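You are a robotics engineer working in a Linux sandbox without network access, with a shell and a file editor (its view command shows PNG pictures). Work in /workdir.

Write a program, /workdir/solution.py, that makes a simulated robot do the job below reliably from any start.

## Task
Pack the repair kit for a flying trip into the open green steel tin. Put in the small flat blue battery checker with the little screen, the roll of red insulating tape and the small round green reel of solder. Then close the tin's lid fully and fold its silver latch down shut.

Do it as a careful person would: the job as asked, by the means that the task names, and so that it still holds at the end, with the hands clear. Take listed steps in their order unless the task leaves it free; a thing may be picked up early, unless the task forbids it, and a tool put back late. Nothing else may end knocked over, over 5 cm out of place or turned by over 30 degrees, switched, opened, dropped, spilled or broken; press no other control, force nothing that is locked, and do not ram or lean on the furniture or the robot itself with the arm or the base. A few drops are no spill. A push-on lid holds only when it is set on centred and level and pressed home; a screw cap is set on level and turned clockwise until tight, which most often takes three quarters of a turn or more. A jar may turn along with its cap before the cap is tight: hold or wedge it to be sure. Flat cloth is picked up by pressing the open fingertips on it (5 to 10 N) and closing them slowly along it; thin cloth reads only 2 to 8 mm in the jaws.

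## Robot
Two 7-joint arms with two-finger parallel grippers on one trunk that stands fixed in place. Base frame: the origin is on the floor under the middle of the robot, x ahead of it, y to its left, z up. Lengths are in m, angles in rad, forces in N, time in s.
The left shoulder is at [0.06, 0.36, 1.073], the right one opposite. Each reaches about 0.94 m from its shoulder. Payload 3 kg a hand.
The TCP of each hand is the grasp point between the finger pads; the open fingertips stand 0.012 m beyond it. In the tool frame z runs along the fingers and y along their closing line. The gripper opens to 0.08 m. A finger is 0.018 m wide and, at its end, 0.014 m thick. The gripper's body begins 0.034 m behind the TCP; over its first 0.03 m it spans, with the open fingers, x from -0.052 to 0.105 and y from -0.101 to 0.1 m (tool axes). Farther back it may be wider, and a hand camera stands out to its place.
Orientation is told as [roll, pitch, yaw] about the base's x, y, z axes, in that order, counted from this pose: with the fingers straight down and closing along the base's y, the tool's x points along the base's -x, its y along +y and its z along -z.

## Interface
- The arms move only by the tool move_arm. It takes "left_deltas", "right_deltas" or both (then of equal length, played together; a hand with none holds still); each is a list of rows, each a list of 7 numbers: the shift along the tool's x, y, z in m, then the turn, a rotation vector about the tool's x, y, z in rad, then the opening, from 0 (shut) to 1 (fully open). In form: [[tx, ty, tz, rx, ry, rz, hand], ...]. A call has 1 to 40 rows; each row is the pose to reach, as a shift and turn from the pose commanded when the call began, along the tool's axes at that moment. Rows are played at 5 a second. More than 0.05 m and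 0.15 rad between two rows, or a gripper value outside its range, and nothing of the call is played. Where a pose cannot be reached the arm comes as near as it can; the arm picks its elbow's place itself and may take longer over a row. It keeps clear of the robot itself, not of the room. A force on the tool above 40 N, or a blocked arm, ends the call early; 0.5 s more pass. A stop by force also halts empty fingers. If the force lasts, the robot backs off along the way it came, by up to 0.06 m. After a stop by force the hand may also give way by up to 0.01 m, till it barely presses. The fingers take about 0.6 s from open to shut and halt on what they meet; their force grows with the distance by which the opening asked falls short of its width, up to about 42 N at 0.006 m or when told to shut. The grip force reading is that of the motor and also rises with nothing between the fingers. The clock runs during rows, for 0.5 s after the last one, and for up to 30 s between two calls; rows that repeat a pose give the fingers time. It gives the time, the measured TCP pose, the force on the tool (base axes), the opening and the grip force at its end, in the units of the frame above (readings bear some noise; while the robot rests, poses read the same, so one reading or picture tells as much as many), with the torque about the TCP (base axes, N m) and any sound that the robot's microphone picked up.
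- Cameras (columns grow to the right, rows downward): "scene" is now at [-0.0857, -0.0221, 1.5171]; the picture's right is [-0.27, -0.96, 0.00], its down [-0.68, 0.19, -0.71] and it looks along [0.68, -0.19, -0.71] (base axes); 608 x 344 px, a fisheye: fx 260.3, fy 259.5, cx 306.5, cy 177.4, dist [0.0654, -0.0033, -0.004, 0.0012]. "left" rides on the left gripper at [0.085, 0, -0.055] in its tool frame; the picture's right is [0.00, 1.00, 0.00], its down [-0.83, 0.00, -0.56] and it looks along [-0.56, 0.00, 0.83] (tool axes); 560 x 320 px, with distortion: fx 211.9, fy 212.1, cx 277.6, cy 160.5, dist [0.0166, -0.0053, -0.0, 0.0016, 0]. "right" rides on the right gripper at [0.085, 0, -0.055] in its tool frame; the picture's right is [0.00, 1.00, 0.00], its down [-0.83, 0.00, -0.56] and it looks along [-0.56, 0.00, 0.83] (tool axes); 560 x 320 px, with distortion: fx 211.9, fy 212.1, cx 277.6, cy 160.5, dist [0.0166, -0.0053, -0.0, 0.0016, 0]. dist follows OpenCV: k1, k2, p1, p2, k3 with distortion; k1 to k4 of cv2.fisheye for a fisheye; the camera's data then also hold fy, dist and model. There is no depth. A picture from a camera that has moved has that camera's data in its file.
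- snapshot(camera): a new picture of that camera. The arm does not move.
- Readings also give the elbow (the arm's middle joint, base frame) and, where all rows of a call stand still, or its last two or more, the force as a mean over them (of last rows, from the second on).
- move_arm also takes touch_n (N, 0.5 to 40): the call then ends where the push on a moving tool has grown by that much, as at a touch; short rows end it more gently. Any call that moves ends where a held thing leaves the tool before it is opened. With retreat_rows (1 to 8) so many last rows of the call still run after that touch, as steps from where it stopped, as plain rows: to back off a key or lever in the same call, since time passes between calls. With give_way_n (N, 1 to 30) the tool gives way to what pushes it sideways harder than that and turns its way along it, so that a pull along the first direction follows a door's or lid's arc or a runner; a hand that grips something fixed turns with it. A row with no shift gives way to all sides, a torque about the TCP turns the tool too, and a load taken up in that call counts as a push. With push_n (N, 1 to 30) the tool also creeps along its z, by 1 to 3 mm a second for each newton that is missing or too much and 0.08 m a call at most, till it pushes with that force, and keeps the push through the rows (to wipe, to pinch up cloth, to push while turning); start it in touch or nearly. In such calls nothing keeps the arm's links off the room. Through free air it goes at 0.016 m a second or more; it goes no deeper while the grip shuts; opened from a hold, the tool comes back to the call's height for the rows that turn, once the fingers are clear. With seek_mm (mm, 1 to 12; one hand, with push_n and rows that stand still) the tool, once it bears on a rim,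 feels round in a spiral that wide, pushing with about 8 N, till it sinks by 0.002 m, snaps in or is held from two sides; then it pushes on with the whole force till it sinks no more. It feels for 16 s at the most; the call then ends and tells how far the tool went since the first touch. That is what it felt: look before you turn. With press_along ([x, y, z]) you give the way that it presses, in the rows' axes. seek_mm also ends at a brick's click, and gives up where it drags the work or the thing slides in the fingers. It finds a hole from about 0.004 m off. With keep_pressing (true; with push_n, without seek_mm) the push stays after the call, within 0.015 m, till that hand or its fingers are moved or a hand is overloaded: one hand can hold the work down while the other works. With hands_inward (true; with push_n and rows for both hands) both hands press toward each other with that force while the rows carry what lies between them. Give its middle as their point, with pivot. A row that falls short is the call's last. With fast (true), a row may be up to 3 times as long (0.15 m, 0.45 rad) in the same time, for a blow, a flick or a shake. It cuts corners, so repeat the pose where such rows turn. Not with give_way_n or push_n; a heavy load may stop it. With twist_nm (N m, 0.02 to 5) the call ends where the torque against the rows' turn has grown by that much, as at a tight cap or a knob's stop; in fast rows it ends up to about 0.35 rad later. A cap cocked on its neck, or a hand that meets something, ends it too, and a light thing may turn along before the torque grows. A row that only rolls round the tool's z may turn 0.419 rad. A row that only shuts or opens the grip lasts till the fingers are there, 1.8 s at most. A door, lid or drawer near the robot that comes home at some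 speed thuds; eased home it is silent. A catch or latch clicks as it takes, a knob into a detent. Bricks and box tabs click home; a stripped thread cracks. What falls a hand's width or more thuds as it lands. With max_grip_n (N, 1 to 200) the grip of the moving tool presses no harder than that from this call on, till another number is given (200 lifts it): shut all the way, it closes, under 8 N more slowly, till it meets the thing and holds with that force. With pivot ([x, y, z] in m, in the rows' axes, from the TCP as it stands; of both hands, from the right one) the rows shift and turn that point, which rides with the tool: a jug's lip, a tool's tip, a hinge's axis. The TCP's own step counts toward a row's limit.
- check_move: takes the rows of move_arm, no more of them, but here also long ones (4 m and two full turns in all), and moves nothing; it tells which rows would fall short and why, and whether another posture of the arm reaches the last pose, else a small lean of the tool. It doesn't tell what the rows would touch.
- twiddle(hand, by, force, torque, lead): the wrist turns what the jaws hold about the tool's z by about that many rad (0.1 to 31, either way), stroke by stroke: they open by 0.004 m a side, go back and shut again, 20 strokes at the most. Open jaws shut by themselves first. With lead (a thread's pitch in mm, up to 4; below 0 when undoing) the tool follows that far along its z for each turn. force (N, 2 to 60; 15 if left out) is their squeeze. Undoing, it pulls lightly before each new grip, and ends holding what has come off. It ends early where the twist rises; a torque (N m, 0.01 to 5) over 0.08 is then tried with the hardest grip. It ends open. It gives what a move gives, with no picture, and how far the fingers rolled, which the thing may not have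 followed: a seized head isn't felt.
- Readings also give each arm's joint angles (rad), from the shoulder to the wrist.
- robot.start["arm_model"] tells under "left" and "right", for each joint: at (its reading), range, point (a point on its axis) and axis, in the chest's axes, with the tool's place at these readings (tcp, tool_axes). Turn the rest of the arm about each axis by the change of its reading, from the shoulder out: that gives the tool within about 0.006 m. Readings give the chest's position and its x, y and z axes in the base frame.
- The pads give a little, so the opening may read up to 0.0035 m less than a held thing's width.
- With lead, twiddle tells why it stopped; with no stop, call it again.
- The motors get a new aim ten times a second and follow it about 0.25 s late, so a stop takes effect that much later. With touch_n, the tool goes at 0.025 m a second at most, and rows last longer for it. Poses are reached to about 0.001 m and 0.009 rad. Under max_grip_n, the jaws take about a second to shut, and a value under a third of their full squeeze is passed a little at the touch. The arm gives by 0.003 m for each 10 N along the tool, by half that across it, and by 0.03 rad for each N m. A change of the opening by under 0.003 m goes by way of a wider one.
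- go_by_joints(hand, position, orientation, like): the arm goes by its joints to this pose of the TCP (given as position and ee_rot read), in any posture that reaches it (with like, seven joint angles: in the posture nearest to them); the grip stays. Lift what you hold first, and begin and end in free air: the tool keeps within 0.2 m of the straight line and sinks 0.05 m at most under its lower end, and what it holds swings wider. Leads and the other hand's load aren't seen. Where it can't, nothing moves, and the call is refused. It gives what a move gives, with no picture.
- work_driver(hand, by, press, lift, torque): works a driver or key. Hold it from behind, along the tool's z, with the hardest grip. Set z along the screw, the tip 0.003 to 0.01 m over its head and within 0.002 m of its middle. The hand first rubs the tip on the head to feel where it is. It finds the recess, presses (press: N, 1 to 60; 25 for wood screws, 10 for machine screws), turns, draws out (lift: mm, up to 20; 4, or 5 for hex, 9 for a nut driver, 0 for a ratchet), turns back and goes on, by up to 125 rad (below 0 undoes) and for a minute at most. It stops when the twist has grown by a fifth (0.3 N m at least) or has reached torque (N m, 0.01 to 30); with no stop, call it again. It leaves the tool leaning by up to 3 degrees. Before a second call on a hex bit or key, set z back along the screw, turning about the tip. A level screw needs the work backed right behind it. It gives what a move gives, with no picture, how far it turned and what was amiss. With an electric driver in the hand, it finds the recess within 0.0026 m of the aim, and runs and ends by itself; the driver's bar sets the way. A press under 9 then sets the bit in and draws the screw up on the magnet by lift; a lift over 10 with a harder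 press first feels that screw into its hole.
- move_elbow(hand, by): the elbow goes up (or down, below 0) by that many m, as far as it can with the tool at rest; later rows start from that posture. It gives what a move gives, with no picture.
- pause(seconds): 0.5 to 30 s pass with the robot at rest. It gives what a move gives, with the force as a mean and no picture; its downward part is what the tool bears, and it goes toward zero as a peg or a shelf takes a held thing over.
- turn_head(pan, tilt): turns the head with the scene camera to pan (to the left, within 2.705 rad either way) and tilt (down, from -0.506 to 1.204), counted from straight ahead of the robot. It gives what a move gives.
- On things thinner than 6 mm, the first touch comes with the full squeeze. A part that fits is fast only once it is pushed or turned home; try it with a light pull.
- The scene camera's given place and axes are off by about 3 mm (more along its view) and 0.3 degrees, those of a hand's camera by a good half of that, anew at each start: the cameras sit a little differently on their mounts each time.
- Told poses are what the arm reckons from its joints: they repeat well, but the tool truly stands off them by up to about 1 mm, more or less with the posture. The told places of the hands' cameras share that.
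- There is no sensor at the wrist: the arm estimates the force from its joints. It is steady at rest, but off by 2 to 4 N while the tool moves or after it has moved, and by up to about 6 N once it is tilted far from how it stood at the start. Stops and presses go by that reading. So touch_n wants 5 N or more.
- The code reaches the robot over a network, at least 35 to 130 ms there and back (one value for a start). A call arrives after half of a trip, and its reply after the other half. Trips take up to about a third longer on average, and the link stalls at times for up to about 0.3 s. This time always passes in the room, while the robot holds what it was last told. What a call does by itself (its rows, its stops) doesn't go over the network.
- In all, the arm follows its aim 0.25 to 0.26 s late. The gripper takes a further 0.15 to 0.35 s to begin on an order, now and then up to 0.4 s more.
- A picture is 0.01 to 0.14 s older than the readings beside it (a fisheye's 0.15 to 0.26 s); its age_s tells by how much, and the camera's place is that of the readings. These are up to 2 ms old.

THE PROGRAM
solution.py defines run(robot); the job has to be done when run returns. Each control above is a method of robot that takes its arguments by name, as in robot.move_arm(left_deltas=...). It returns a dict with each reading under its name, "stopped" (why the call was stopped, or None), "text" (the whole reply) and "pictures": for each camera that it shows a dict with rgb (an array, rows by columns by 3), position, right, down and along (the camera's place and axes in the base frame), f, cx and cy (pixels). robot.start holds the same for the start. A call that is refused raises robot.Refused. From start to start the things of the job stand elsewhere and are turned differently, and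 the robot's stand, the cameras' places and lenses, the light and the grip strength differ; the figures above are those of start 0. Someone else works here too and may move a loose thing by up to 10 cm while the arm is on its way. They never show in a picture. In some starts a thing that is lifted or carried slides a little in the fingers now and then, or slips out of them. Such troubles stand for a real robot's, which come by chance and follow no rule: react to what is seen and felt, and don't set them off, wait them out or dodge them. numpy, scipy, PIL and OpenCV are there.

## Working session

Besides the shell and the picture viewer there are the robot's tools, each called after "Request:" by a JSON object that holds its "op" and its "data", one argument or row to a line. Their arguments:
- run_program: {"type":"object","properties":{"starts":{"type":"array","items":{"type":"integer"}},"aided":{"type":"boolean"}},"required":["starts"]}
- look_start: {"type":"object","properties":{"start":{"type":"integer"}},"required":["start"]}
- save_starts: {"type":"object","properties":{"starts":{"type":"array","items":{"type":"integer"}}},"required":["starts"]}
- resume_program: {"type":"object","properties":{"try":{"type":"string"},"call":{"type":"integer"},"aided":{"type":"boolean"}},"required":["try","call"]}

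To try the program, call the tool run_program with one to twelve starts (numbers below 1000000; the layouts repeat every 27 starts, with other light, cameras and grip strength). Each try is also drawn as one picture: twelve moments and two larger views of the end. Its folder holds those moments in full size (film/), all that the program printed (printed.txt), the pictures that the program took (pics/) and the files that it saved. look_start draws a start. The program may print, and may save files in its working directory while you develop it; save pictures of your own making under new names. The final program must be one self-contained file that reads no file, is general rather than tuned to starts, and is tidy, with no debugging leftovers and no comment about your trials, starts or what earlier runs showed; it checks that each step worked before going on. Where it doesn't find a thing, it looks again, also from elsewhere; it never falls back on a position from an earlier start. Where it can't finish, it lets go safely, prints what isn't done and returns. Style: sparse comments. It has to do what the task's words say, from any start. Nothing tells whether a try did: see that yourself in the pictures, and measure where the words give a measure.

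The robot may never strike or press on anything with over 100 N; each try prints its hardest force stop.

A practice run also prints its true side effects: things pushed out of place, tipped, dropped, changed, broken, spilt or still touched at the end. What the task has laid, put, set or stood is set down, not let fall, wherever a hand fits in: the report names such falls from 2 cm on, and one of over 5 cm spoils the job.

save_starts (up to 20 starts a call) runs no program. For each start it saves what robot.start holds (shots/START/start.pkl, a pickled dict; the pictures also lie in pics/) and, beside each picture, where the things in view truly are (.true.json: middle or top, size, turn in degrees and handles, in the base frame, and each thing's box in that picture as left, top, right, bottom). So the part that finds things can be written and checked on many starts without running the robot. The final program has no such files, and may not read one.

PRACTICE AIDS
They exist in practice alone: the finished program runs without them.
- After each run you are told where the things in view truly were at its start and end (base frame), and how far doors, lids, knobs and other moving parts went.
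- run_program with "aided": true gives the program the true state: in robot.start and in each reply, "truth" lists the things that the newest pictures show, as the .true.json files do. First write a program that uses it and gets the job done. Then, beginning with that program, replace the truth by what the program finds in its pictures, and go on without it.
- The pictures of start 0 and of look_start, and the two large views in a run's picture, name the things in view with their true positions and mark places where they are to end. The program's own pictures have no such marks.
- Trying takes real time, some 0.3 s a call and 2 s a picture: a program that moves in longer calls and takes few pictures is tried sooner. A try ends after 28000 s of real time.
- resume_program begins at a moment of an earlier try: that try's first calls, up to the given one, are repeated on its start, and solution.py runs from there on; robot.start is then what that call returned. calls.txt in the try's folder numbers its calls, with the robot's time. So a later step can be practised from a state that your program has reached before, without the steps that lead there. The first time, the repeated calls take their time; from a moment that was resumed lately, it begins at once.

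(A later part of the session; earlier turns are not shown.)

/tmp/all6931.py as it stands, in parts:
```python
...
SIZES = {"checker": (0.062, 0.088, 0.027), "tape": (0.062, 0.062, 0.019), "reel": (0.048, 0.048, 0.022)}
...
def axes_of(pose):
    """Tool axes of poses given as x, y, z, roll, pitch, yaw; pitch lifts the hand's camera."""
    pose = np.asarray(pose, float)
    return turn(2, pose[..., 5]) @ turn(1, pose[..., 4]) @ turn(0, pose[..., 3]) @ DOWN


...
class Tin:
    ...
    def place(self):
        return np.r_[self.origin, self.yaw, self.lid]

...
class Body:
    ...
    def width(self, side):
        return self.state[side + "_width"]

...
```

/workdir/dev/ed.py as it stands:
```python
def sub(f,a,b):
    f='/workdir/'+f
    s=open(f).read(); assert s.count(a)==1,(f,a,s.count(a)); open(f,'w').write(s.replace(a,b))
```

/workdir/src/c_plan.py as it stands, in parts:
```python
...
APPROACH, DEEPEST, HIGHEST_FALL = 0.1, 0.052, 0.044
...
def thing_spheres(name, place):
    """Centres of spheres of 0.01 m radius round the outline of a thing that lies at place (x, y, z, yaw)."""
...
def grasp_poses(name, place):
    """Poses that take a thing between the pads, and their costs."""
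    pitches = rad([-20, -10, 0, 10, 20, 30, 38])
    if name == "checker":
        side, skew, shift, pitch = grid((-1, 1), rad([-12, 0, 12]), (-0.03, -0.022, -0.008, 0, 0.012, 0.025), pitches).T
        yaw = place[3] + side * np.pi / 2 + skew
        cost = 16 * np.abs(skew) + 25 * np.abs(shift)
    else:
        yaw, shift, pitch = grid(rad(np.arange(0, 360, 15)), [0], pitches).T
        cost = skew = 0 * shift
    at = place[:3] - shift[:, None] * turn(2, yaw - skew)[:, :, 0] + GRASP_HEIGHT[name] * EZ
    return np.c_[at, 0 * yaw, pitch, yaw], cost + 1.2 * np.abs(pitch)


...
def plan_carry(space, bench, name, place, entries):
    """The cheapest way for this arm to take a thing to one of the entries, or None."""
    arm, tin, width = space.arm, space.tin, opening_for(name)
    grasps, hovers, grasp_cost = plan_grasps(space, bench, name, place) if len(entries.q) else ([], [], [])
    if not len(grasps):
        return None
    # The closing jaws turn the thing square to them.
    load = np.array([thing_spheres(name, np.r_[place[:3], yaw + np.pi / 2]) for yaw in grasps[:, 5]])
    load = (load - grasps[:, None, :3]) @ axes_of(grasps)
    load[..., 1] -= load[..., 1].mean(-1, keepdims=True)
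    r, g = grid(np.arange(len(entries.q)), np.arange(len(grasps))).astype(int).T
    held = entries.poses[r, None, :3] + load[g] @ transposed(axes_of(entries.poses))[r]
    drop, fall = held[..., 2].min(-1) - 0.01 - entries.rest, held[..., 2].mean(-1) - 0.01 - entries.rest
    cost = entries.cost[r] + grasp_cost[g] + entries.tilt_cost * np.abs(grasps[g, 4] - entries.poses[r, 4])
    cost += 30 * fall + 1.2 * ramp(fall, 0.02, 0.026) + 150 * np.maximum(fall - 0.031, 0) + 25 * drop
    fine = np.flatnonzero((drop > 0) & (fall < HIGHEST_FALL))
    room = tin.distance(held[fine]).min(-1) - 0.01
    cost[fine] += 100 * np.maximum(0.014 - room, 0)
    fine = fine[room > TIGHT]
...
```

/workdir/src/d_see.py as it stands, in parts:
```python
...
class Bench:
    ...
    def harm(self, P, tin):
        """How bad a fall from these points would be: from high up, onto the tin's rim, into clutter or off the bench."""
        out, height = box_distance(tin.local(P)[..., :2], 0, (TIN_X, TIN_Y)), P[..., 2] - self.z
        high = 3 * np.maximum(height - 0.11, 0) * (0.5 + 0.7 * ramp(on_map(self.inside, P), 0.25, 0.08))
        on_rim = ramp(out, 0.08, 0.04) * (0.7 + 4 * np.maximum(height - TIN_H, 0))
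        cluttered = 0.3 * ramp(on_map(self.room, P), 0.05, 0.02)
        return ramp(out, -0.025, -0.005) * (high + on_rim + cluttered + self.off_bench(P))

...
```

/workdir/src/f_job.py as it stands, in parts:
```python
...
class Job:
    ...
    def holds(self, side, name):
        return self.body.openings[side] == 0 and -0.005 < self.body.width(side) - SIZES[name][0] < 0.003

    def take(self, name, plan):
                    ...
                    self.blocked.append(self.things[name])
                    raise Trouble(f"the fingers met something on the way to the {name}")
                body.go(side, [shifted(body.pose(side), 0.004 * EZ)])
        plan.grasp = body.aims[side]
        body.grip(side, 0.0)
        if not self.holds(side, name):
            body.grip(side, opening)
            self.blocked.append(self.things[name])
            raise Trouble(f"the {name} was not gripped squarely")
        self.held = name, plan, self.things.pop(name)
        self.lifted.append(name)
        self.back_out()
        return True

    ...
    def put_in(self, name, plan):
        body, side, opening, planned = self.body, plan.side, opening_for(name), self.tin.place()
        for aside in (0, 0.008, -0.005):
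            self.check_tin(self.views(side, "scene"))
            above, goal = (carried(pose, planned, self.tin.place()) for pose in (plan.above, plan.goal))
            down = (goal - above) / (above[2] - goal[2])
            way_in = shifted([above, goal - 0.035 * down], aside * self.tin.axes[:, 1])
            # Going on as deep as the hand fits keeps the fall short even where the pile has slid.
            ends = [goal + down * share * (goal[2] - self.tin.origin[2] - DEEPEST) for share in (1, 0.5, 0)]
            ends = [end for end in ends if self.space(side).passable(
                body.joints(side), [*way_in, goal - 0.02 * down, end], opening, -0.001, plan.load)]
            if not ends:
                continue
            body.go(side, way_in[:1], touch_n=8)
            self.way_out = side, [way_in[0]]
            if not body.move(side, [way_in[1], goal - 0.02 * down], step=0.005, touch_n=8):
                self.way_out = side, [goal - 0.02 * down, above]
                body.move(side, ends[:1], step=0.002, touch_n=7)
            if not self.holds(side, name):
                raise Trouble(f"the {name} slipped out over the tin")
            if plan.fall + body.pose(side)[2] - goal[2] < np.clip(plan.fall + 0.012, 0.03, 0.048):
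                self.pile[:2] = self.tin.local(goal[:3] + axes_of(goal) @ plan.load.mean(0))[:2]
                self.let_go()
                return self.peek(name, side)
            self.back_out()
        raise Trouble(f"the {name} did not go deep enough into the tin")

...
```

```bash
cd /workdir && python3 - <<'E'
exec(open('dev/ed.py').read())
C,D,F='src/c_plan.py','src/d_see.py','src/f_job.py'
sub(C,'cost = 16 * np.abs(skew) + 25','cost = 10 * np.abs(skew) + 25')
sub(C,'''    # The closing jaws turn the thing square to them.
    load = np.array([thing_spheres(name, np.r_[place[:3], yaw + np.pi / 2]) for yaw in grasps[:, 5]])
    load = (load - grasps[:, None, :3]) @ axes_of(grasps)
    load[..., 1] -= load[..., 1].mean(-1, keepdims=True)
''','''    load = (thing_spheres(name, place) - grasps[:, None, :3]) @ axes_of(grasps)
''')
sub(F,'''        return self.body.openings[side] == 0 and -0.005 < self.body.width(side) - SIZES[name][0] < 0.003
''','''        askew = 0.004 if name == "checker" else 0.0
        return self.body.openings[side] == 0 and -0.005 < self.body.width(side) - SIZES[name][0] < 0.003 + askew
''')
sub(F,'was not gripped squarely','was not gripped properly')
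sub(F,'np.clip(plan.fall + 0.012, 0.03, 0.048)','np.clip(plan.fall + 0.012, 0.03, HIGHEST_FALL + 0.002)')
sub(D,'"""How bad a fall from these points would be: from high up, onto the tin\'s rim, into clutter or off the bench."""','"""How bad a fall from these points would be: from high up, on the rim, into clutter or off the bench."""')
E
export OMP_NUM_THREADS=1; (timeout 560 python3 dev/harm_test.py new 3 11 > /tmp/h0.txt 2>&1 & timeout 560 python3 dev/harm_test.py new 22 8 > /tmp/h1.txt 2>&1; wait); cat /tmp/h0.txt /tmp/h1.txt;  dev/mk.sh dev; awk 'length>120{print FILENAME": "FNR": "length}' src/*.py; grep -A12 "not to be seen" runs/023_start25/dev.log runs/023_start232/dev.log runs/022_start224/dev.log | grep "fit_\(checker\|reel\)\|Trouble" | cut -c1-150;  grep -B8 "not to be seen" runs/023_start25/dev.log runs/023_start232/dev.log runs/022_start224/dev.log | cut -c1-200
```

```text
 3 | c l f=20 T=11 rim=0.4 e=0.0 h=6 hi=3.7/3.5 SKEW | t l f=16 T=3 rim=0.2 e=0.0 h=2 hi=0.2/0.0 | r l f=3 T=5 rim=0.2 e=0.0 h=2 hi=1.8/0.0 | 11s
11 | c l f=21 T=5 rim=0.2 e=0.0 h=2 hi=1.9/0.0 SKEW | t r f=16 T=5 rim=0.2 e=0.0 h=3 hi=0.4/0.1 | r r f=3 T=4 rim=0.1 e=0.0 h=3 hi=1.8/1.5 | 14s
mean [5.57 0.22 0.   3.   1.62 0.84] 6
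22 | c r f=31 T=12 rim=0.3 e=1.0 h=6 hi=3.5/2.2 SKEW | t r f=16 T=3 rim=0.2 e=0.0 h=2 hi=0.2/0.0 | r r f=3 T=4 rim=0.1 e=0.0 h=3 hi=0.2/0.0 | 14s
 8 | c l f=39 T=8 rim=0.2 e=0.0 h=4 hi=2.3/2.0 | t r f=16 T=3 rim=0.1 e=0.0 h=2 hi=0.3/0.0 | r r f=3 T=4 rim=0.3 e=0.0 h=2 hi=1.9/0.0 | 26s
mean [5.57 0.21 0.17 3.17 1.39 0.7 ] 6
466:            while chain[-1] != 1:
1964 solution.py
runs/023_start25/dev.log:Trouble: the checker is not to be seen where it was.
runs/023_start232/dev.log:Trouble: the checker is not to be seen where it was.
runs/022_start224/dev.log:Trouble: the reel is not to be seen where it was.
runs/023_start25/dev.log-      20.8 go_b left dq=0.08  p=[0.6637, 0.3691, 1.1524] r=[-23.0, 1.0, -147.0] F=[1.1, 3.2, 1.8] w=0.08  
runs/023_start25/dev.log-      23.0 go_b left dq=0.03  p=[0.7514, 0.3082, 1.0169] r=[0.0, -10.0, 142.0] F=[-0.7, 0.9, 1.7] w=0.08  
runs/023_start25/dev.log-    view#6 left tint=[ 0.12 -0.12]
runs/023_start25/dev.log-    fit_checker n=1 m=0.86 [0.714 0.332 0.9   4.052] 
runs/023_start25/dev.log-    fit_checker n=1 m=0.86 [0.714 0.332 0.9   4.052] 
runs/023_start25/dev.log-      26.6 move left rows=12 {'touch_n': 8} p=[0.7411, 0.3118, 0.9673] r=[0.0, -10.0, 142.0] F=[-0.2, 1.9, 2.8] w=0.08  
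runs/023_start25/dev.log-    view#7 left tint=[ 0.12 -0.12]
runs/023_start25/dev.log-    upright checker None 
runs/023_start25/dev.log:Trouble: the checker is not to be seen where it was.
--
runs/023_start232/dev.log-      21.1 go_b left dq=0.01  p=[0.6083, 0.3311, 1.1804] r=[5.0, 26.0, -37.0] F=[-1.2, 0.8, 0.8] w=0.0801  
runs/023_start232/dev.log-      22.6 go_b left dq=0.01  p=[0.6606, 0.2103, 0.9971] r=[-0.0, 38.0, -63.0] F=[-1.9, 1.8, 0.1] w=0.0801  
runs/023_start232/dev.log-    view#6 left tint=[ 0.11 -0.12]
runs/023_start232/dev.log-    fit_checker n=1 m=0.89 [0.63  0.273 0.9   3.606] 
runs/023_start232/dev.log-    fit_checker n=1 m=0.89 [0.63  0.273 0.9   3.606] 
runs/023_start232/dev.log-      27.1 move left rows=12 {'touch_n': 8} p=[0.6473, 0.2379, 0.9575] r=[-0.0, 38.0, -64.0] F=[-1.9, 2.1, 0.6] w=0.0801  
runs/023_start232/dev.log-    view#7 left tint=[ 0.11 -0.11]
runs/023_start232/dev.log-    upright checker None 
runs/023_start232/dev.log:Trouble: the checker is not to be seen where it was.
--
runs/022_start224/dev.log-      100.2 go_b right dq=0.03  p=[0.7668, -0.2073, 1.0777] r=[2.0, -7.0, 92.0] F=[0.5, 0.7, -0.6] w=0.07  
runs/022_start224/dev.log-      101.4 go_b right dq=0.01  p=[0.7665, -0.2253, 1.0181] r=[-0.0, -10.0, 105.0] F=[0.9, -0.2, 0.5] w=0.07  
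runs/022_start224/dev.log-    view#19 right tint=[ 0.14 -0.11]
runs/022_start224/dev.log-    fit_reel n=1 m=1.00 [ 0.763 -0.211  0.9    0.   ] 
runs/022_start224/dev.log-    fit_reel n=1 m=1.00 [ 0.763 -0.211  0.9    0.   ] 
runs/022_start224/dev.log-      104.4 move right rows=11 {'touch_n': 8} p=[0.7656, -0.2195, 0.9692] r=[-0.0, -10.0, 105.0] F=[1.3, 0.3, 0.8] w=0.07  
runs/022_start224/dev.log-    view#20 right tint=[ 0.14 -0.12]
runs/022_start224/dev.log-    upright reel None 
runs/022_start224/dev.log:Trouble: the reel is not to be seen where it was.
```

Request:
{"op": "run_program", "data": {
  "starts": [246,254,265,251,260,263,267,269,250,255,262,264]
}}

```text
start 246: the program ran to its end; ended at 206 s after 112 calls; force stops 0; side effects: none; picture: runs/024_start246/film.png
truly, at the start (base frame, m): pack checker middle [0.796, 0.316, 0.913], turned -114.0 degrees; steel battery tin middle [0.727, 0.165, 0.967], turned 1.0 degrees; insulating tape middle [0.613, -0.009, 0.909], turned 174.0 degrees; solder reel middle [0.723, -0.023, 0.911], turned 61.0 degrees; battery tin lid middle [0.725, 0.245, 1.104], turned to 98.0 degrees (shut 0.0, open 98.0); battery tin latch middle [0.725, 0.267, 1.191], turned to 100.0 degrees (shut 0.0, open 100.0)
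truly, at the end (base frame, m): steel battery tin middle [0.729, 0.165, 0.967], turned 0.0 degrees; battery tin lid middle [0.729, 0.166, 1.038], turned to -0.0 degrees (shut 0.0, open 98.0); battery tin latch middle [0.729, 0.096, 1.011], turned to 0.1 degrees (shut 0.0, open 100.0)
truly, parts that move: battery tin lid turns from 0 (shut) to 98 (open) degrees: 98 at the start, -0 to 98 on the way, -0 at the end; battery tin latch turns from 0 (shut) to 100 (open) degrees: 100 at the start, 0.1 to 100 on the way, 0.1 at the end; case clip turns from 0 (shut) to 90 (open) degrees: -0 at the start, -0 to -0 on the way, -0 at the end; kitchen scale tare button slides from 0 (shut) to 2 (open) mm: -0 at the start, -0 to -0 on the way, -0 at the end; heat-shrink case lid turns from 0 (shut) to 100 (open) degrees: -0 at the start, -0 to -0 on the way, -0 at the end; second drone motor turns from 0 (shut) to 360 (open) degrees: -0 at the start, -0 to -0 on the way, -0 at the end; second drone motor turns from 0 (shut) to 360 (open) degrees: -0 at the start, -0 to -0 on the way, -0 at the end; second drone motor turns from 0 (shut) to 360 (open) degrees: -0 at the start, -0 to -0 on the way, -0 at the end
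Trouble: the checker is not to be seen where it was.
Trouble: the checker slipped out over the tin.
The kit is packed and the tin is latched.

start 254: the program ran to its end; ended at 253 s after 125 calls; force stops 0; side effects: none; picture: runs/024_start254/film.png
truly, at the start (base frame, m): pack checker middle [0.574, 0.248, 0.913], turned 27.0 degrees; steel battery tin middle [0.629, 0.028, 0.967], turned -111.0 degrees; insulating tape middle [0.672, -0.29, 0.909], turned 48.0 degrees; solder reel middle [0.72, -0.19, 0.911], turned 49.0 degrees; battery tin lid middle [0.704, -0.001, 1.104], turned to 98.0 degrees (shut 0.0, open 98.0); battery tin latch middle [0.725, -0.009, 1.191], turned to 100.0 degrees (shut 0.0, open 100.0)
truly, at the end (base frame, m): steel battery tin middle [0.629, 0.028, 0.967], turned -111.0 degrees; battery tin lid middle [0.63, 0.028, 1.038], turned to -0.0 degrees (shut 0.0, open 98.0); battery tin latch middle [0.565, 0.053, 1.011], turned to 0.1 degrees (shut 0.0, open 100.0)
truly, parts that move: battery tin lid turns from 0 (shut) to 98 (open) degrees: 98 at the start, -0 to 98 on the way, -0 at the end; battery tin latch turns from 0 (shut) to 100 (open) degrees: 100 at the start, 0.1 to 100 on the way, 0.1 at the end; case clip turns from 0 (shut) to 90 (open) degrees: -0 at the start, -0 to -0 on the way, -0 at the end; kitchen scale tare button slides from 0 (shut) to 2 (open) mm: -0 at the start, -0 to -0 on the way, -0 at the end; second drone motor turns from 0 (shut) to 360 (open) degrees: -0 at the start, -0 to -0 on the way, -0 at the end; second drone motor turns from 0 (shut) to 360 (open) degrees: -0 at the start, -0 to -0 on the way, -0 at the end; second drone motor turns from 0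 (shut) to 360 (open) degrees: -0 at the start, -0 to -0 on the way, -0 at the end; second drone motor turns from 0 (shut) to 360 (open) degrees: -0 at the start, -0 to -0 on the way, -0 at the end
Trouble: the left arm was stopped (stopped (left hand): the held thing left the tool; the commanded pose is now the measured one).
The kit is packed and the tin is latched.

start 265: the program ran to its end; ended at 175 s after 93 calls; force stops 0; side effects: pack checker was let fall 3 cm into its place; picture: runs/024_start265/film.png
truly, at the start (base frame, m): pack checker middle [0.621, 0.274, 0.913], turned 27.0 degrees; steel battery tin middle [0.616, -0.141, 0.967], turned 12.0 degrees; insulating tape middle [0.635, -0.35, 0.909], turned 20.0 degrees; solder reel middle [0.592, -0.439, 0.911], turned -90.0 degrees; battery tin lid middle [0.598, -0.063, 1.104], turned to 98.0 degrees (shut 0.0, open 98.0); battery tin latch middle [0.593, -0.041, 1.191], turned to 100.0 degrees (shut 0.0, open 100.0)
truly, at the end (base frame, m): pack checker middle [0.621, -0.151, 0.917], turned -167.0 degrees; steel battery tin middle [0.618, -0.141, 0.967], turned 12.0 degrees; solder reel middle [0.622, -0.153, 0.959], turned -64.0 degrees; battery tin lid middle [0.618, -0.14, 1.038], turned to -0.0 degrees (shut 0.0, open 98.0); battery tin latch middle [0.633, -0.209, 1.011], turned to 0.1 degrees (shut 0.0, open 100.0)
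truly, parts that move: battery tin lid turns from 0 (shut) to 98 (open) degrees: 98 at the start, -0 to 98 on the way, -0 at the end; battery tin latch turns from 0 (shut) to 100 (open) degrees: 100 at the start, 0.1 to 100 on the way, 0.1 at the end; kitchen scale tare button slides from 0 (shut) to 2 (open) mm: -0 at the start, -0 to -0 on the way, -0 at the end; second drone motor turns from 0 (shut) to 360 (open) degrees: -0 at the start, -0 to -0 on the way, -0 at the end; case clip turns from 0 (shut) to 90 (open) degrees: -0 at the start, -0 to -0 on the way, -0 at the end; second drone motor turns from 0 (shut) to 360 (open) degrees: -0 at the start, -0 to -0 on the way, -0 at the end; second drone motor turns from 0 (shut) to 360 (open) degrees: -0 at the start, -0 to -0 on the way, -0 at the end; second drone motor turns from 0 (shut) to 360 (open) degrees: -0 at the start, -0 to -0 on the way, -0 at the end
The kit is packed and the tin is latched.

start 251: the program ran to its end; ended at 325 s after 156 calls; force stops 0; side effects: pack checker was let fall 3 cm into its place; picture: runs/024_start251/film.png
truly, at the start (base frame, m): pack checker middle [0.793, 0.369, 0.913], turned 87.0 degrees; steel battery tin middle [0.738, -0.05, 0.967], turned -34.0 degrees; insulating tape middle [0.764, -0.428, 0.909], turned -178.0 degrees; solder reel middle [0.763, -0.211, 0.911], turned 102.0 degrees; battery tin lid middle [0.783, 0.016, 1.104], turned to 98.0 degrees (shut 0.0, open 98.0); battery tin latch middle [0.795, 0.035, 1.191], turned to 100.0 degrees (shut 0.0, open 100.0)
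truly, at the end (base frame, m): steel battery tin middle [0.74, -0.051, 0.967], turned -34.0 degrees; insulating tape middle [0.735, -0.061, 0.938], turned -163.0 degrees; solder reel middle [0.735, -0.061, 0.959], turned 98.0 degrees; battery tin lid middle [0.74, -0.05, 1.038], turned to -0.0 degrees (shut 0.0, open 98.0); battery tin latch middle [0.701, -0.108, 1.011], turned to 0.1 degrees (shut 0.0, open 100.0)
truly, parts that move: battery tin lid turns from 0 (shut) to 98 (open) degrees: 98 at the start, -0 to 98 on the way, -0 at the end; battery tin latch turns from 0 (shut) to 100 (open) degrees: 100 at the start, 0.1 to 100 on the way, 0.1 at the end; case clip turns from 0 (shut) to 90 (open) degrees: -0 at the start, -0 to -0 on the way, -0 at the end; kitchen scale tare button slides from 0 (shut) to 2 (open) mm: -0 at the start, -0 to -0 on the way, -0 at the end; key ring turns from -5 (shut) to 150 (open) degrees: -0.5 at the start, -0.5 to -0.5 on the way, -0.5 at the end; second drone motor turns from 0 (shut) to 360 (open) degrees: -0 at the start, -0 to -0 on the way, -0 at the end; second drone motor turns from 0 (shut) to 360 (open) degrees: -0 at the start, -0 to -0 on the way, -0 at the end; second drone motor turns from 0 (shut) to 360 (open) degrees: -0 at the start, -0 to -0 on the way, -0 at the end
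Trouble: go_by_joints was refused (it found no way there; nothing moved).
Trouble: the right hand was stopped (stopped in row 6 (right hand): the held thing left the tool; the commanded pose is now the measured one).
The kit is packed and the tin is latched.

start 260: the program ran to its end; ended at 346 s after 223 calls; force stops 0; side effects: pack checker was let fall 3 cm into its place; picture: runs/024_start260/film.png
truly, at the start (base frame, m): pack checker middle [0.624, 0.367, 0.913], turned 94.0 degrees; steel battery tin middle [0.632, 0.113, 0.967], turned 87.0 degrees; insulating tape middle [0.764, -0.322, 0.909], turned 90.0 degrees; solder reel middle [0.772, -0.113, 0.911], turned -107.0 degrees; battery tin lid middle [0.552, 0.116, 1.104], turned to 98.0 degrees (shut 0.0, open 98.0); battery tin latch middle [0.53, 0.117, 1.191], turned to 100.0 degrees (shut 0.0, open 100.0)
truly, at the end (base frame, m): pack checker middle [0.624, 0.112, 0.917], turned -94.0 degrees; steel battery tin middle [0.632, 0.113, 0.967], turned 87.0 degrees; insulating tape middle [0.657, -0.113, 0.909], turned 150.0 degrees; solder reel middle [0.772, -0.113, 0.911], turned -107.0 degrees; battery tin lid middle [0.552, 0.116, 1.104], turned to 98.0 degrees (shut 0.0, open 98.0); battery tin latch middle [0.53, 0.117, 1.191], turned to 100.0 degrees (shut 0.0, open 100.0)
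truly, parts that move: battery tin lid turns from 0 (shut) to 98 (open) degrees: 98 at the start, 98 to 98 on the way, 98 at the end; battery tin latch turns from 0 (shut) to 100 (open) degrees: 100 at the start, 100 to 100 on the way, 100 at the end; case clip turns from 0 (shut) to 90 (open) degrees: -0 at the start, -0 to -0 on the way, -0 at the end; key ring turns from -5 (shut) to 150 (open) degrees: -0.5 at the start, -0.5 to -0.5 on the way, -0.5 at the end; second drone motor turns from 0 (shut) to 360 (open) degrees: -0 at the start, -0 to -0 on the way, -0 at the end; second drone motor turns from 0 (shut) to 360 (open) degrees: -0 at the start, -0 to -0 on the way, -0 at the end; second drone motor turns from 0 (shut) to 360 (open) degrees: -0 at the start, -0 to -0 on the way, -0 at the end; second drone motor turns from 0 (shut) to 360 (open) degrees: -0 at the start, -0 to -0 on the way, -0 at the end
Trouble: the tin is not to be seen where it was.
Trouble: the tin is not to be seen where it was.
Trouble: the tin is not to be seen where it was.
Trouble: the tin is not to be seen where it was.
Trouble: the tin is not to be seen where it was.
Trouble: the tin is not to be seen where it was.
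Trouble: the tin is not to be seen where it was.
Trouble: the tin is not to be seen where it was.
Trouble: the reel is not to be seen where it was.
Trouble: the tin is not to be seen where it was.
Trouble: the tin is not to be seen where it was.
Trouble: the tin is not to be seen where it was.
Trouble: the tin is not to be seen where it was.
Trouble: the tin is not to be seen where it was.
Trouble: the tin is not to be seen where it was.
Trouble: the tin is not to be seen where it was.
Trouble: the tin is not to be seen where it was.
Trouble: the tin is not to be seen where it was.
Trouble: the tin is not to be seen where it was.
Trouble: the tin is not to be seen where it was.
Trouble: the tin is not to be seen where it was.
Trouble: the tin is not to be seen where it was.
Trouble: the tin is not to be seen where it was.
Trouble: the tin is not to be seen where it was.
Trouble: the tin is not to be seen where it was.
Trouble: the tin is not to be seen where it was.
Trouble: the tin is not to be seen where it was.
Trouble: the tin is not to be seen where it was.
Trouble: the reel is not to be seen where it was.
Trouble: the tin is not to be seen where it was.
Trouble: the tin is not to be seen where it was.
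Trouble: the tin is not to be seen where it was.
Trouble: the tin is not to be seen where it was.
Trouble: the tin is not to be seen where it was.
Trouble: the tin is not to be seen where it was.
Trouble: the tin is not to be seen where it was.
Trouble: the tin is not to be seen where it was.
Trouble: the tin is not to be seen where it was.
Not done: the tape is not in the tin; the reel is not in the tin; the lid is not shut; the latch is not folded shut.

start 263: the program ran to its end; ended at 489 s after 227 calls; force stops 0; side effects: none; picture: runs/024_start263/film.png
truly, at the start (base frame, m): pack checker middle [0.734, 0.376, 0.913], turned -177.0 degrees; steel battery tin middle [0.703, 0.019, 0.967], turned 128.0 degrees; insulating tape middle [0.675, -0.242, 0.909], turned -71.0 degrees; solder reel middle [0.738, -0.341, 0.911], turned -27.0 degrees; battery tin lid middle [0.64, -0.03, 1.104], turned to 98.0 degrees (shut 0.0, open 98.0); battery tin latch middle [0.622, -0.044, 1.191], turned to 100.0 degrees (shut 0.0, open 100.0)
truly, at the end (base frame, m): steel battery tin middle [0.704, 0.018, 0.967], turned 127.0 degrees; battery tin lid middle [0.703, 0.018, 1.038], turned to -0.0 degrees (shut 0.0, open 98.0); battery tin latch middle [0.759, 0.06, 1.011], turned to 0.1 degrees (shut 0.0, open 100.0)
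truly, parts that move: battery tin lid turns from 0 (shut) to 98 (open) degrees: 98 at the start, -0 to 98 on the way, -0 at the end; battery tin latch turns from 0 (shut) to 100 (open) degrees: 100 at the start, 0.1 to 100 on the way, 0.1 at the end; case clip turns from 0 (shut) to 90 (open) degrees: -0 at the start, -0 to -0 on the way, -0 at the end; kitchen scale tare button slides from 0 (shut) to 2 (open) mm: -0 at the start, -0 to -0 on the way, -0 at the end; second drone motor turns from 0 (shut) to 360 (open) degrees: -0 at the start, -0 to -0 on the way, -0 at the end; second drone motor turns from 0 (shut) to 360 (open) degrees: -0 at the start, -0 to -0 on the way, -0 at the end; second drone motor turns from 0 (shut) to 360 (open) degrees: -0 at the start, -0 to -0 on the way, -0 at the end; second drone motor turns from 0 (shut) to 360 (open) degrees: -0 at the start, -0 to -0 on the way, -0 at the end
Trouble: go_by_joints was refused (it found no way there; nothing moved).
Trouble: go_by_joints was refused (it found no way there; nothing moved).
Trouble: go_by_joints was refused (it found no way there; nothing moved).
Trouble: the tin is not to be seen where it was.
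The kit is packed and the tin is latched.

start 267: the program ran to its end; ended at 290 s after 139 calls; force stops 0; side effects: none; picture: runs/024_start267/film.png
truly, at the start (base frame, m): pack checker middle [0.663, 0.216, 0.913], turned 99.0 degrees; steel battery tin middle [0.707, 0.03, 0.967], turned 155.0 degrees; insulating tape middle [0.641, -0.253, 0.909], turned -167.0 degrees; solder reel middle [0.673, -0.454, 0.911], turned 83.0 degrees; battery tin lid middle [0.673, -0.042, 1.104], turned to 98.0 degrees (shut 0.0, open 98.0); battery tin latch middle [0.663, -0.063, 1.191], turned to 100.0 degrees (shut 0.0, open 100.0)
truly, at the end (base frame, m): steel battery tin middle [0.709, 0.03, 0.967], turned 155.0 degrees; battery tin lid middle [0.709, 0.029, 1.038], turned to -0.0 degrees (shut 0.0, open 98.0); battery tin latch middle [0.739, 0.092, 1.011], turned to -0.0 degrees (shut 0.0, open 100.0)
truly, parts that move: battery tin lid turns from 0 (shut) to 98 (open) degrees: 98 at the start, -0 to 98 on the way, -0 at the end; battery tin latch turns from 0 (shut) to 100 (open) degrees: 100 at the start, -0 to 100 on the way, -0 at the end; case clip turns from 0 (shut) to 90 (open) degrees: -0 at the start, -0 to -0 on the way, -0 at the end; second drone motor turns from 0 (shut) to 360 (open) degrees: -0 at the start, -0 to -0 on the way, -0 at the end; second drone motor turns from 0 (shut) to 360 (open) degrees: -0 at the start, -0 to -0 on the way, -0 at the end; second drone motor turns from 0 (shut) to 360 (open) degrees: -0 at the start, -0 to -0 on the way, -0 at the end; kitchen scale tare button slides from 0 (shut) to 2 (open) mm: -0 at the start, -0 to -0 on the way, -0 at the end; second drone motor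 turns from 0 (shut) to 360 (open) degrees: -0 at the start, -0 to -0 on the way, -0 at the end
Trouble: the checker slipped out over the tin.
Trouble: the left arm was stopped (stopped (left hand): the held thing left the tool; the commanded pose is now the measured one).
The kit is packed and the tin is latched.

start 269: the program ran to its end; ended at 189 s after 99 calls; force stops 0; side effects: none; picture: runs/024_start269/film.png
truly, at the start (base frame, m): pack checker middle [0.243, 0.712, 0.913], turned -77.0 degrees; steel battery tin middle [0.381, 0.532, 0.967], turned -156.0 degrees; insulating tape middle [0.8, 0.193, 0.909], turned -93.0 degrees; solder reel middle [0.496, 0.28, 0.911], turned -49.0 degrees; battery tin lid middle [0.414, 0.46, 1.104], turned to 98.0 degrees (shut 0.0, open 98.0); battery tin latch middle [0.424, 0.439, 1.191], turned to 100.0 degrees (shut 0.0, open 100.0)
truly, at the end (base frame, m): steel battery tin middle [0.381, 0.533, 0.967], turned -155.0 degrees; battery tin lid middle [0.381, 0.532, 1.038], turned to -0.0 degrees (shut 0.0, open 98.0); battery tin latch middle [0.352, 0.596, 1.011], turned to 0.1 degrees (shut 0.0, open 100.0)
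truly, parts that move: battery tin lid turns from 0 (shut) to 98 (open) degrees: 98 at the start, -0 to 98 on the way, -0 at the end; battery tin latch turns from 0 (shut) to 100 (open) degrees: 100 at the start, 0.1 to 100 on the way, 0.1 at the end; kitchen scale tare button slides from 0 (shut) to 2 (open) mm: -0 at the start, -0 to -0 on the way, -0 at the end; heat-shrink case lid turns from 0 (shut) to 100 (open) degrees: -0 at the start, -0 to -0 on the way, -0 at the end; key ring turns from -5 (shut) to 150 (open) degrees: -0.5 at the start, -0.5 to -0.5 on the way, -0.5 at the end; case clip turns from 0 (shut) to 90 (open) degrees: -0 at the start, -0 to -0 on the way, -0 at the end; second drone motor turns from 0 (shut) to 360 (open) degrees: -0 at the start, -0 to -0 on the way, -0 at the end; second drone motor turns from 0 (shut) to 360 (open) degrees: -0 at the start, -0 to -0 on the way, -0 at the end
The kit is packed and the tin is latched.

start 250: the program ran to its end; ended at 190 s after 100 calls; force stops 0; side effects: none; picture: runs/024_start250/film.png
truly, at the start (base frame, m): pack checker middle [0.741, 0.358, 0.913], turned 73.0 degrees; steel battery tin middle [0.669, 0.006, 0.967], turned -173.0 degrees; insulating tape middle [0.705, -0.375, 0.909], turned 20.0 degrees; solder reel middle [0.615, -0.203, 0.911], turned -58.0 degrees; battery tin lid middle [0.678, -0.073, 1.104], turned to 98.0 degrees (shut 0.0, open 98.0); battery tin latch middle [0.681, -0.096, 1.191], turned to 100.0 degrees (shut 0.0, open 100.0)
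truly, at the end (base frame, m): steel battery tin middle [0.669, 0.006, 0.967], turned -173.0 degrees; battery tin lid middle [0.669, 0.005, 1.038], turned to -0.0 degrees (shut 0.0, open 98.0); battery tin latch middle [0.66, 0.075, 1.011], turned to 0.1 degrees (shut 0.0, open 100.0)
truly, parts that move: battery tin lid turns from 0 (shut) to 98 (open) degrees: 98 at the start, -0 to 98 on the way, -0 at the end; battery tin latch turns from 0 (shut) to 100 (open) degrees: 100 at the start, 0.1 to 100 on the way, 0.1 at the end; case clip turns from 0 (shut) to 90 (open) degrees: -0 at the start, -0 to -0 on the way, -0 at the end; key ring turns from -5 (shut) to 150 (open) degrees: -0.5 at the start, -0.5 to -0.5 on the way, -0.5 at the end; kitchen scale tare button slides from 0 (shut) to 2 (open) mm: -0 at the start, -0 to -0 on the way, -0 at the end; second drone motor turns from 0 (shut) to 360 (open) degrees: -0 at the start, -0 to -0 on the way, -0 at the end; second drone motor turns from 0 (shut) to 360 (open) degrees: -0 at the start, -0 to -0 on the way, -0 at the end; second drone motor turns from 0 (shut) to 360 (open) degrees: -0 at the start, -0 to -0 on the way, -0 at the end
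The kit is packed and the tin is latched.

start 255: the program ran to its end; ended at 241 s after 115 calls; force stops 0; side effects: pack checker was let fall 2 cm into its place; picture: runs/024_start255/film.png
truly, at the start (base frame, m): pack checker middle [0.616, 0.32, 0.913], turned 102.0 degrees; steel battery tin middle [0.616, 0.074, 0.967], turned -135.0 degrees; insulating tape middle [0.737, -0.444, 0.909], turned -177.0 degrees; solder reel middle [0.728, -0.319, 0.911], turned 65.0 degrees; battery tin lid middle [0.673, 0.018, 1.104], turned to 98.0 degrees (shut 0.0, open 98.0); battery tin latch middle [0.689, 0.002, 1.191], turned to 100.0 degrees (shut 0.0, open 100.0)
truly, at the end (base frame, m): steel battery tin middle [0.614, 0.074, 0.967], turned -135.0 degrees; battery tin lid middle [0.614, 0.074, 1.038], turned to -0.0 degrees (shut 0.0, open 98.0); battery tin latch middle [0.565, 0.123, 1.011], turned to 0.1 degrees (shut 0.0, open 100.0)
truly, parts that move: battery tin lid turns from 0 (shut) to 98 (open) degrees: 98 at the start, -0 to 98 on the way, -0 at the end; battery tin latch turns from 0 (shut) to 100 (open) degrees: 100 at the start, 0.1 to 100 on the way, 0.1 at the end; case clip turns from 0 (shut) to 90 (open) degrees: -0 at the start, -0 to -0 on the way, -0 at the end; second drone motor turns from 0 (shut) to 360 (open) degrees: -0 at the start, -0 to -0 on the way, -0 at the end; kitchen scale tare button slides from 0 (shut) to 2 (open) mm: -0 at the start, -0 to -0 on the way, -0 at the end; second drone motor turns from 0 (shut) to 360 (open) degrees: -0 at the start, -0 to -0 on the way, -0 at the end; second drone motor turns from 0 (shut) to 360 (open) degrees: -0 at the start, -0 to -0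 on the way, -0 at the end; second drone motor turns from 0 (shut) to 360 (open) degrees: -0 at the start, -0 to -0 on the way, -0 at the end
Trouble: the right hand was stopped (stopped in row 6 (right hand): the held thing left the tool; the commanded pose is now the measured one).
The kit is packed and the tin is latched.

start 262: the program ran to its end; ended at 206 s after 106 calls; force stops 0; side effects: none; picture: runs/024_start262/film.png
truly, at the start (base frame, m): pack checker middle [0.667, 0.264, 0.913], turned -63.0 degrees; steel battery tin middle [0.631, 0.027, 0.967], turned 25.0 degrees; insulating tape middle [0.692, -0.472, 0.909], turned 35.0 degrees; solder reel middle [0.713, -0.252, 0.911], turned -68.0 degrees; battery tin lid middle [0.598, 0.1, 1.104], turned to 98.0 degrees (shut 0.0, open 98.0); battery tin latch middle [0.588, 0.12, 1.191], turned to 100.0 degrees (shut 0.0, open 100.0)
truly, at the end (base frame, m): steel battery tin middle [0.632, 0.027, 0.967], turned 23.0 degrees; battery tin lid middle [0.631, 0.028, 1.038], turned to -0.0 degrees (shut 0.0, open 98.0); battery tin latch middle [0.659, -0.036, 1.011], turned to 0.1 degrees (shut 0.0, open 100.0)
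truly, parts that move: battery tin lid turns from 0 (shut) to 98 (open) degrees: 98 at the start, -0 to 98 on the way, -0 at the end; battery tin latch turns from 0 (shut) to 100 (open) degrees: 100 at the start, 0.1 to 100 on the way, 0.1 at the end; case clip turns from 0 (shut) to 90 (open) degrees: -0 at the start, -0 to -0 on the way, -0 at the end; kitchen scale tare button slides from 0 (shut) to 2 (open) mm: -0 at the start, -0 to -0 on the way, -0 at the end; key ring turns from -5 (shut) to 150 (open) degrees: -0.5 at the start, -0.5 to -0.5 on the way, -0.5 at the end; heat-shrink case lid turns from 0 (shut) to 100 (open) degrees: -0 at the start, -0 to -0 on the way, -0 at the end; second drone motor turns from 0 (shut) to 360 (open) degrees: -0 at the start, -0 to -0 on the way, -0 at the end; second drone motor turns from 0 (shut) to 360 (open) degrees: -0 at the start, -0 to -0 on the way, -0 at the end
The kit is packed and the tin is latched.

start 264: the program ran to its end; ended at 293 s after 146 calls; force stops 0; side effects: pack checker was let fall 2 cm into its place; picture: runs/024_start264/film.png
truly, at the start (base frame, m): pack checker middle [0.663, 0.248, 0.913], turned 6.0 degrees; steel battery tin middle [0.721, -0.021, 0.967], turned -69.0 degrees; insulating tape middle [0.833, -0.361, 0.909], turned -11.0 degrees; solder reel middle [0.703, -0.368, 0.911], turned 96.0 degrees; battery tin lid middle [0.796, 0.007, 1.104], turned to 98.0 degrees (shut 0.0, open 98.0); battery tin latch middle [0.817, 0.015, 1.191], turned to 100.0 degrees (shut 0.0, open 100.0)
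truly, at the end (base frame, m): steel battery tin middle [0.72, -0.024, 0.967], turned -68.0 degrees; insulating tape middle [0.705, -0.03, 0.935], turned 9.0 degrees; solder reel middle [0.713, -0.027, 0.956], turned -63.0 degrees; battery tin lid middle [0.721, -0.024, 1.038], turned to -0.0 degrees (shut 0.0, open 98.0); battery tin latch middle [0.656, -0.05, 1.011], turned to 0.1 degrees (shut 0.0, open 100.0)
truly, parts that move: battery tin lid turns from 0 (shut) to 98 (open) degrees: 98 at the start, -0 to 98 on the way, -0 at the end; battery tin latch turns from 0 (shut) to 100 (open) degrees: 100 at the start, 0.1 to 100 on the way, 0.1 at the end; second drone motor turns from 0 (shut) to 360 (open) degrees: -0 at the start, -0 to -0 on the way, -0 at the end; case clip turns from 0 (shut) to 90 (open) degrees: -0 at the start, -0 to -0 on the way, -0 at the end; kitchen scale tare button slides from 0 (shut) to 2 (open) mm: -0 at the start, -0 to -0 on the way, -0 at the end; key ring turns from -5 (shut) to 150 (open) degrees: -0.5 at the start, -0.5 to -0.5 on the way, -0.5 at the end; second drone motor turns from 0 (shut) to 360 (open) degrees: -0 at the start, -0 to -0 on the way, -0 at the end; second drone motor turns from 0 (shut) to 360 (open) degrees: -0 at the start, -0 to -0 on the way, -0 at the end
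Trouble: go_by_joints was refused (it found no way there; nothing moved).
Trouble: the left hand was stopped (stopped in row 6 (left hand): the held thing left the tool; the commanded pose is now the measured one).
Trouble: the right arm was stopped (stopped (right hand): the held thing left the tool; the commanded pose is now the measured one).
The kit is packed and the tin is latched.
```

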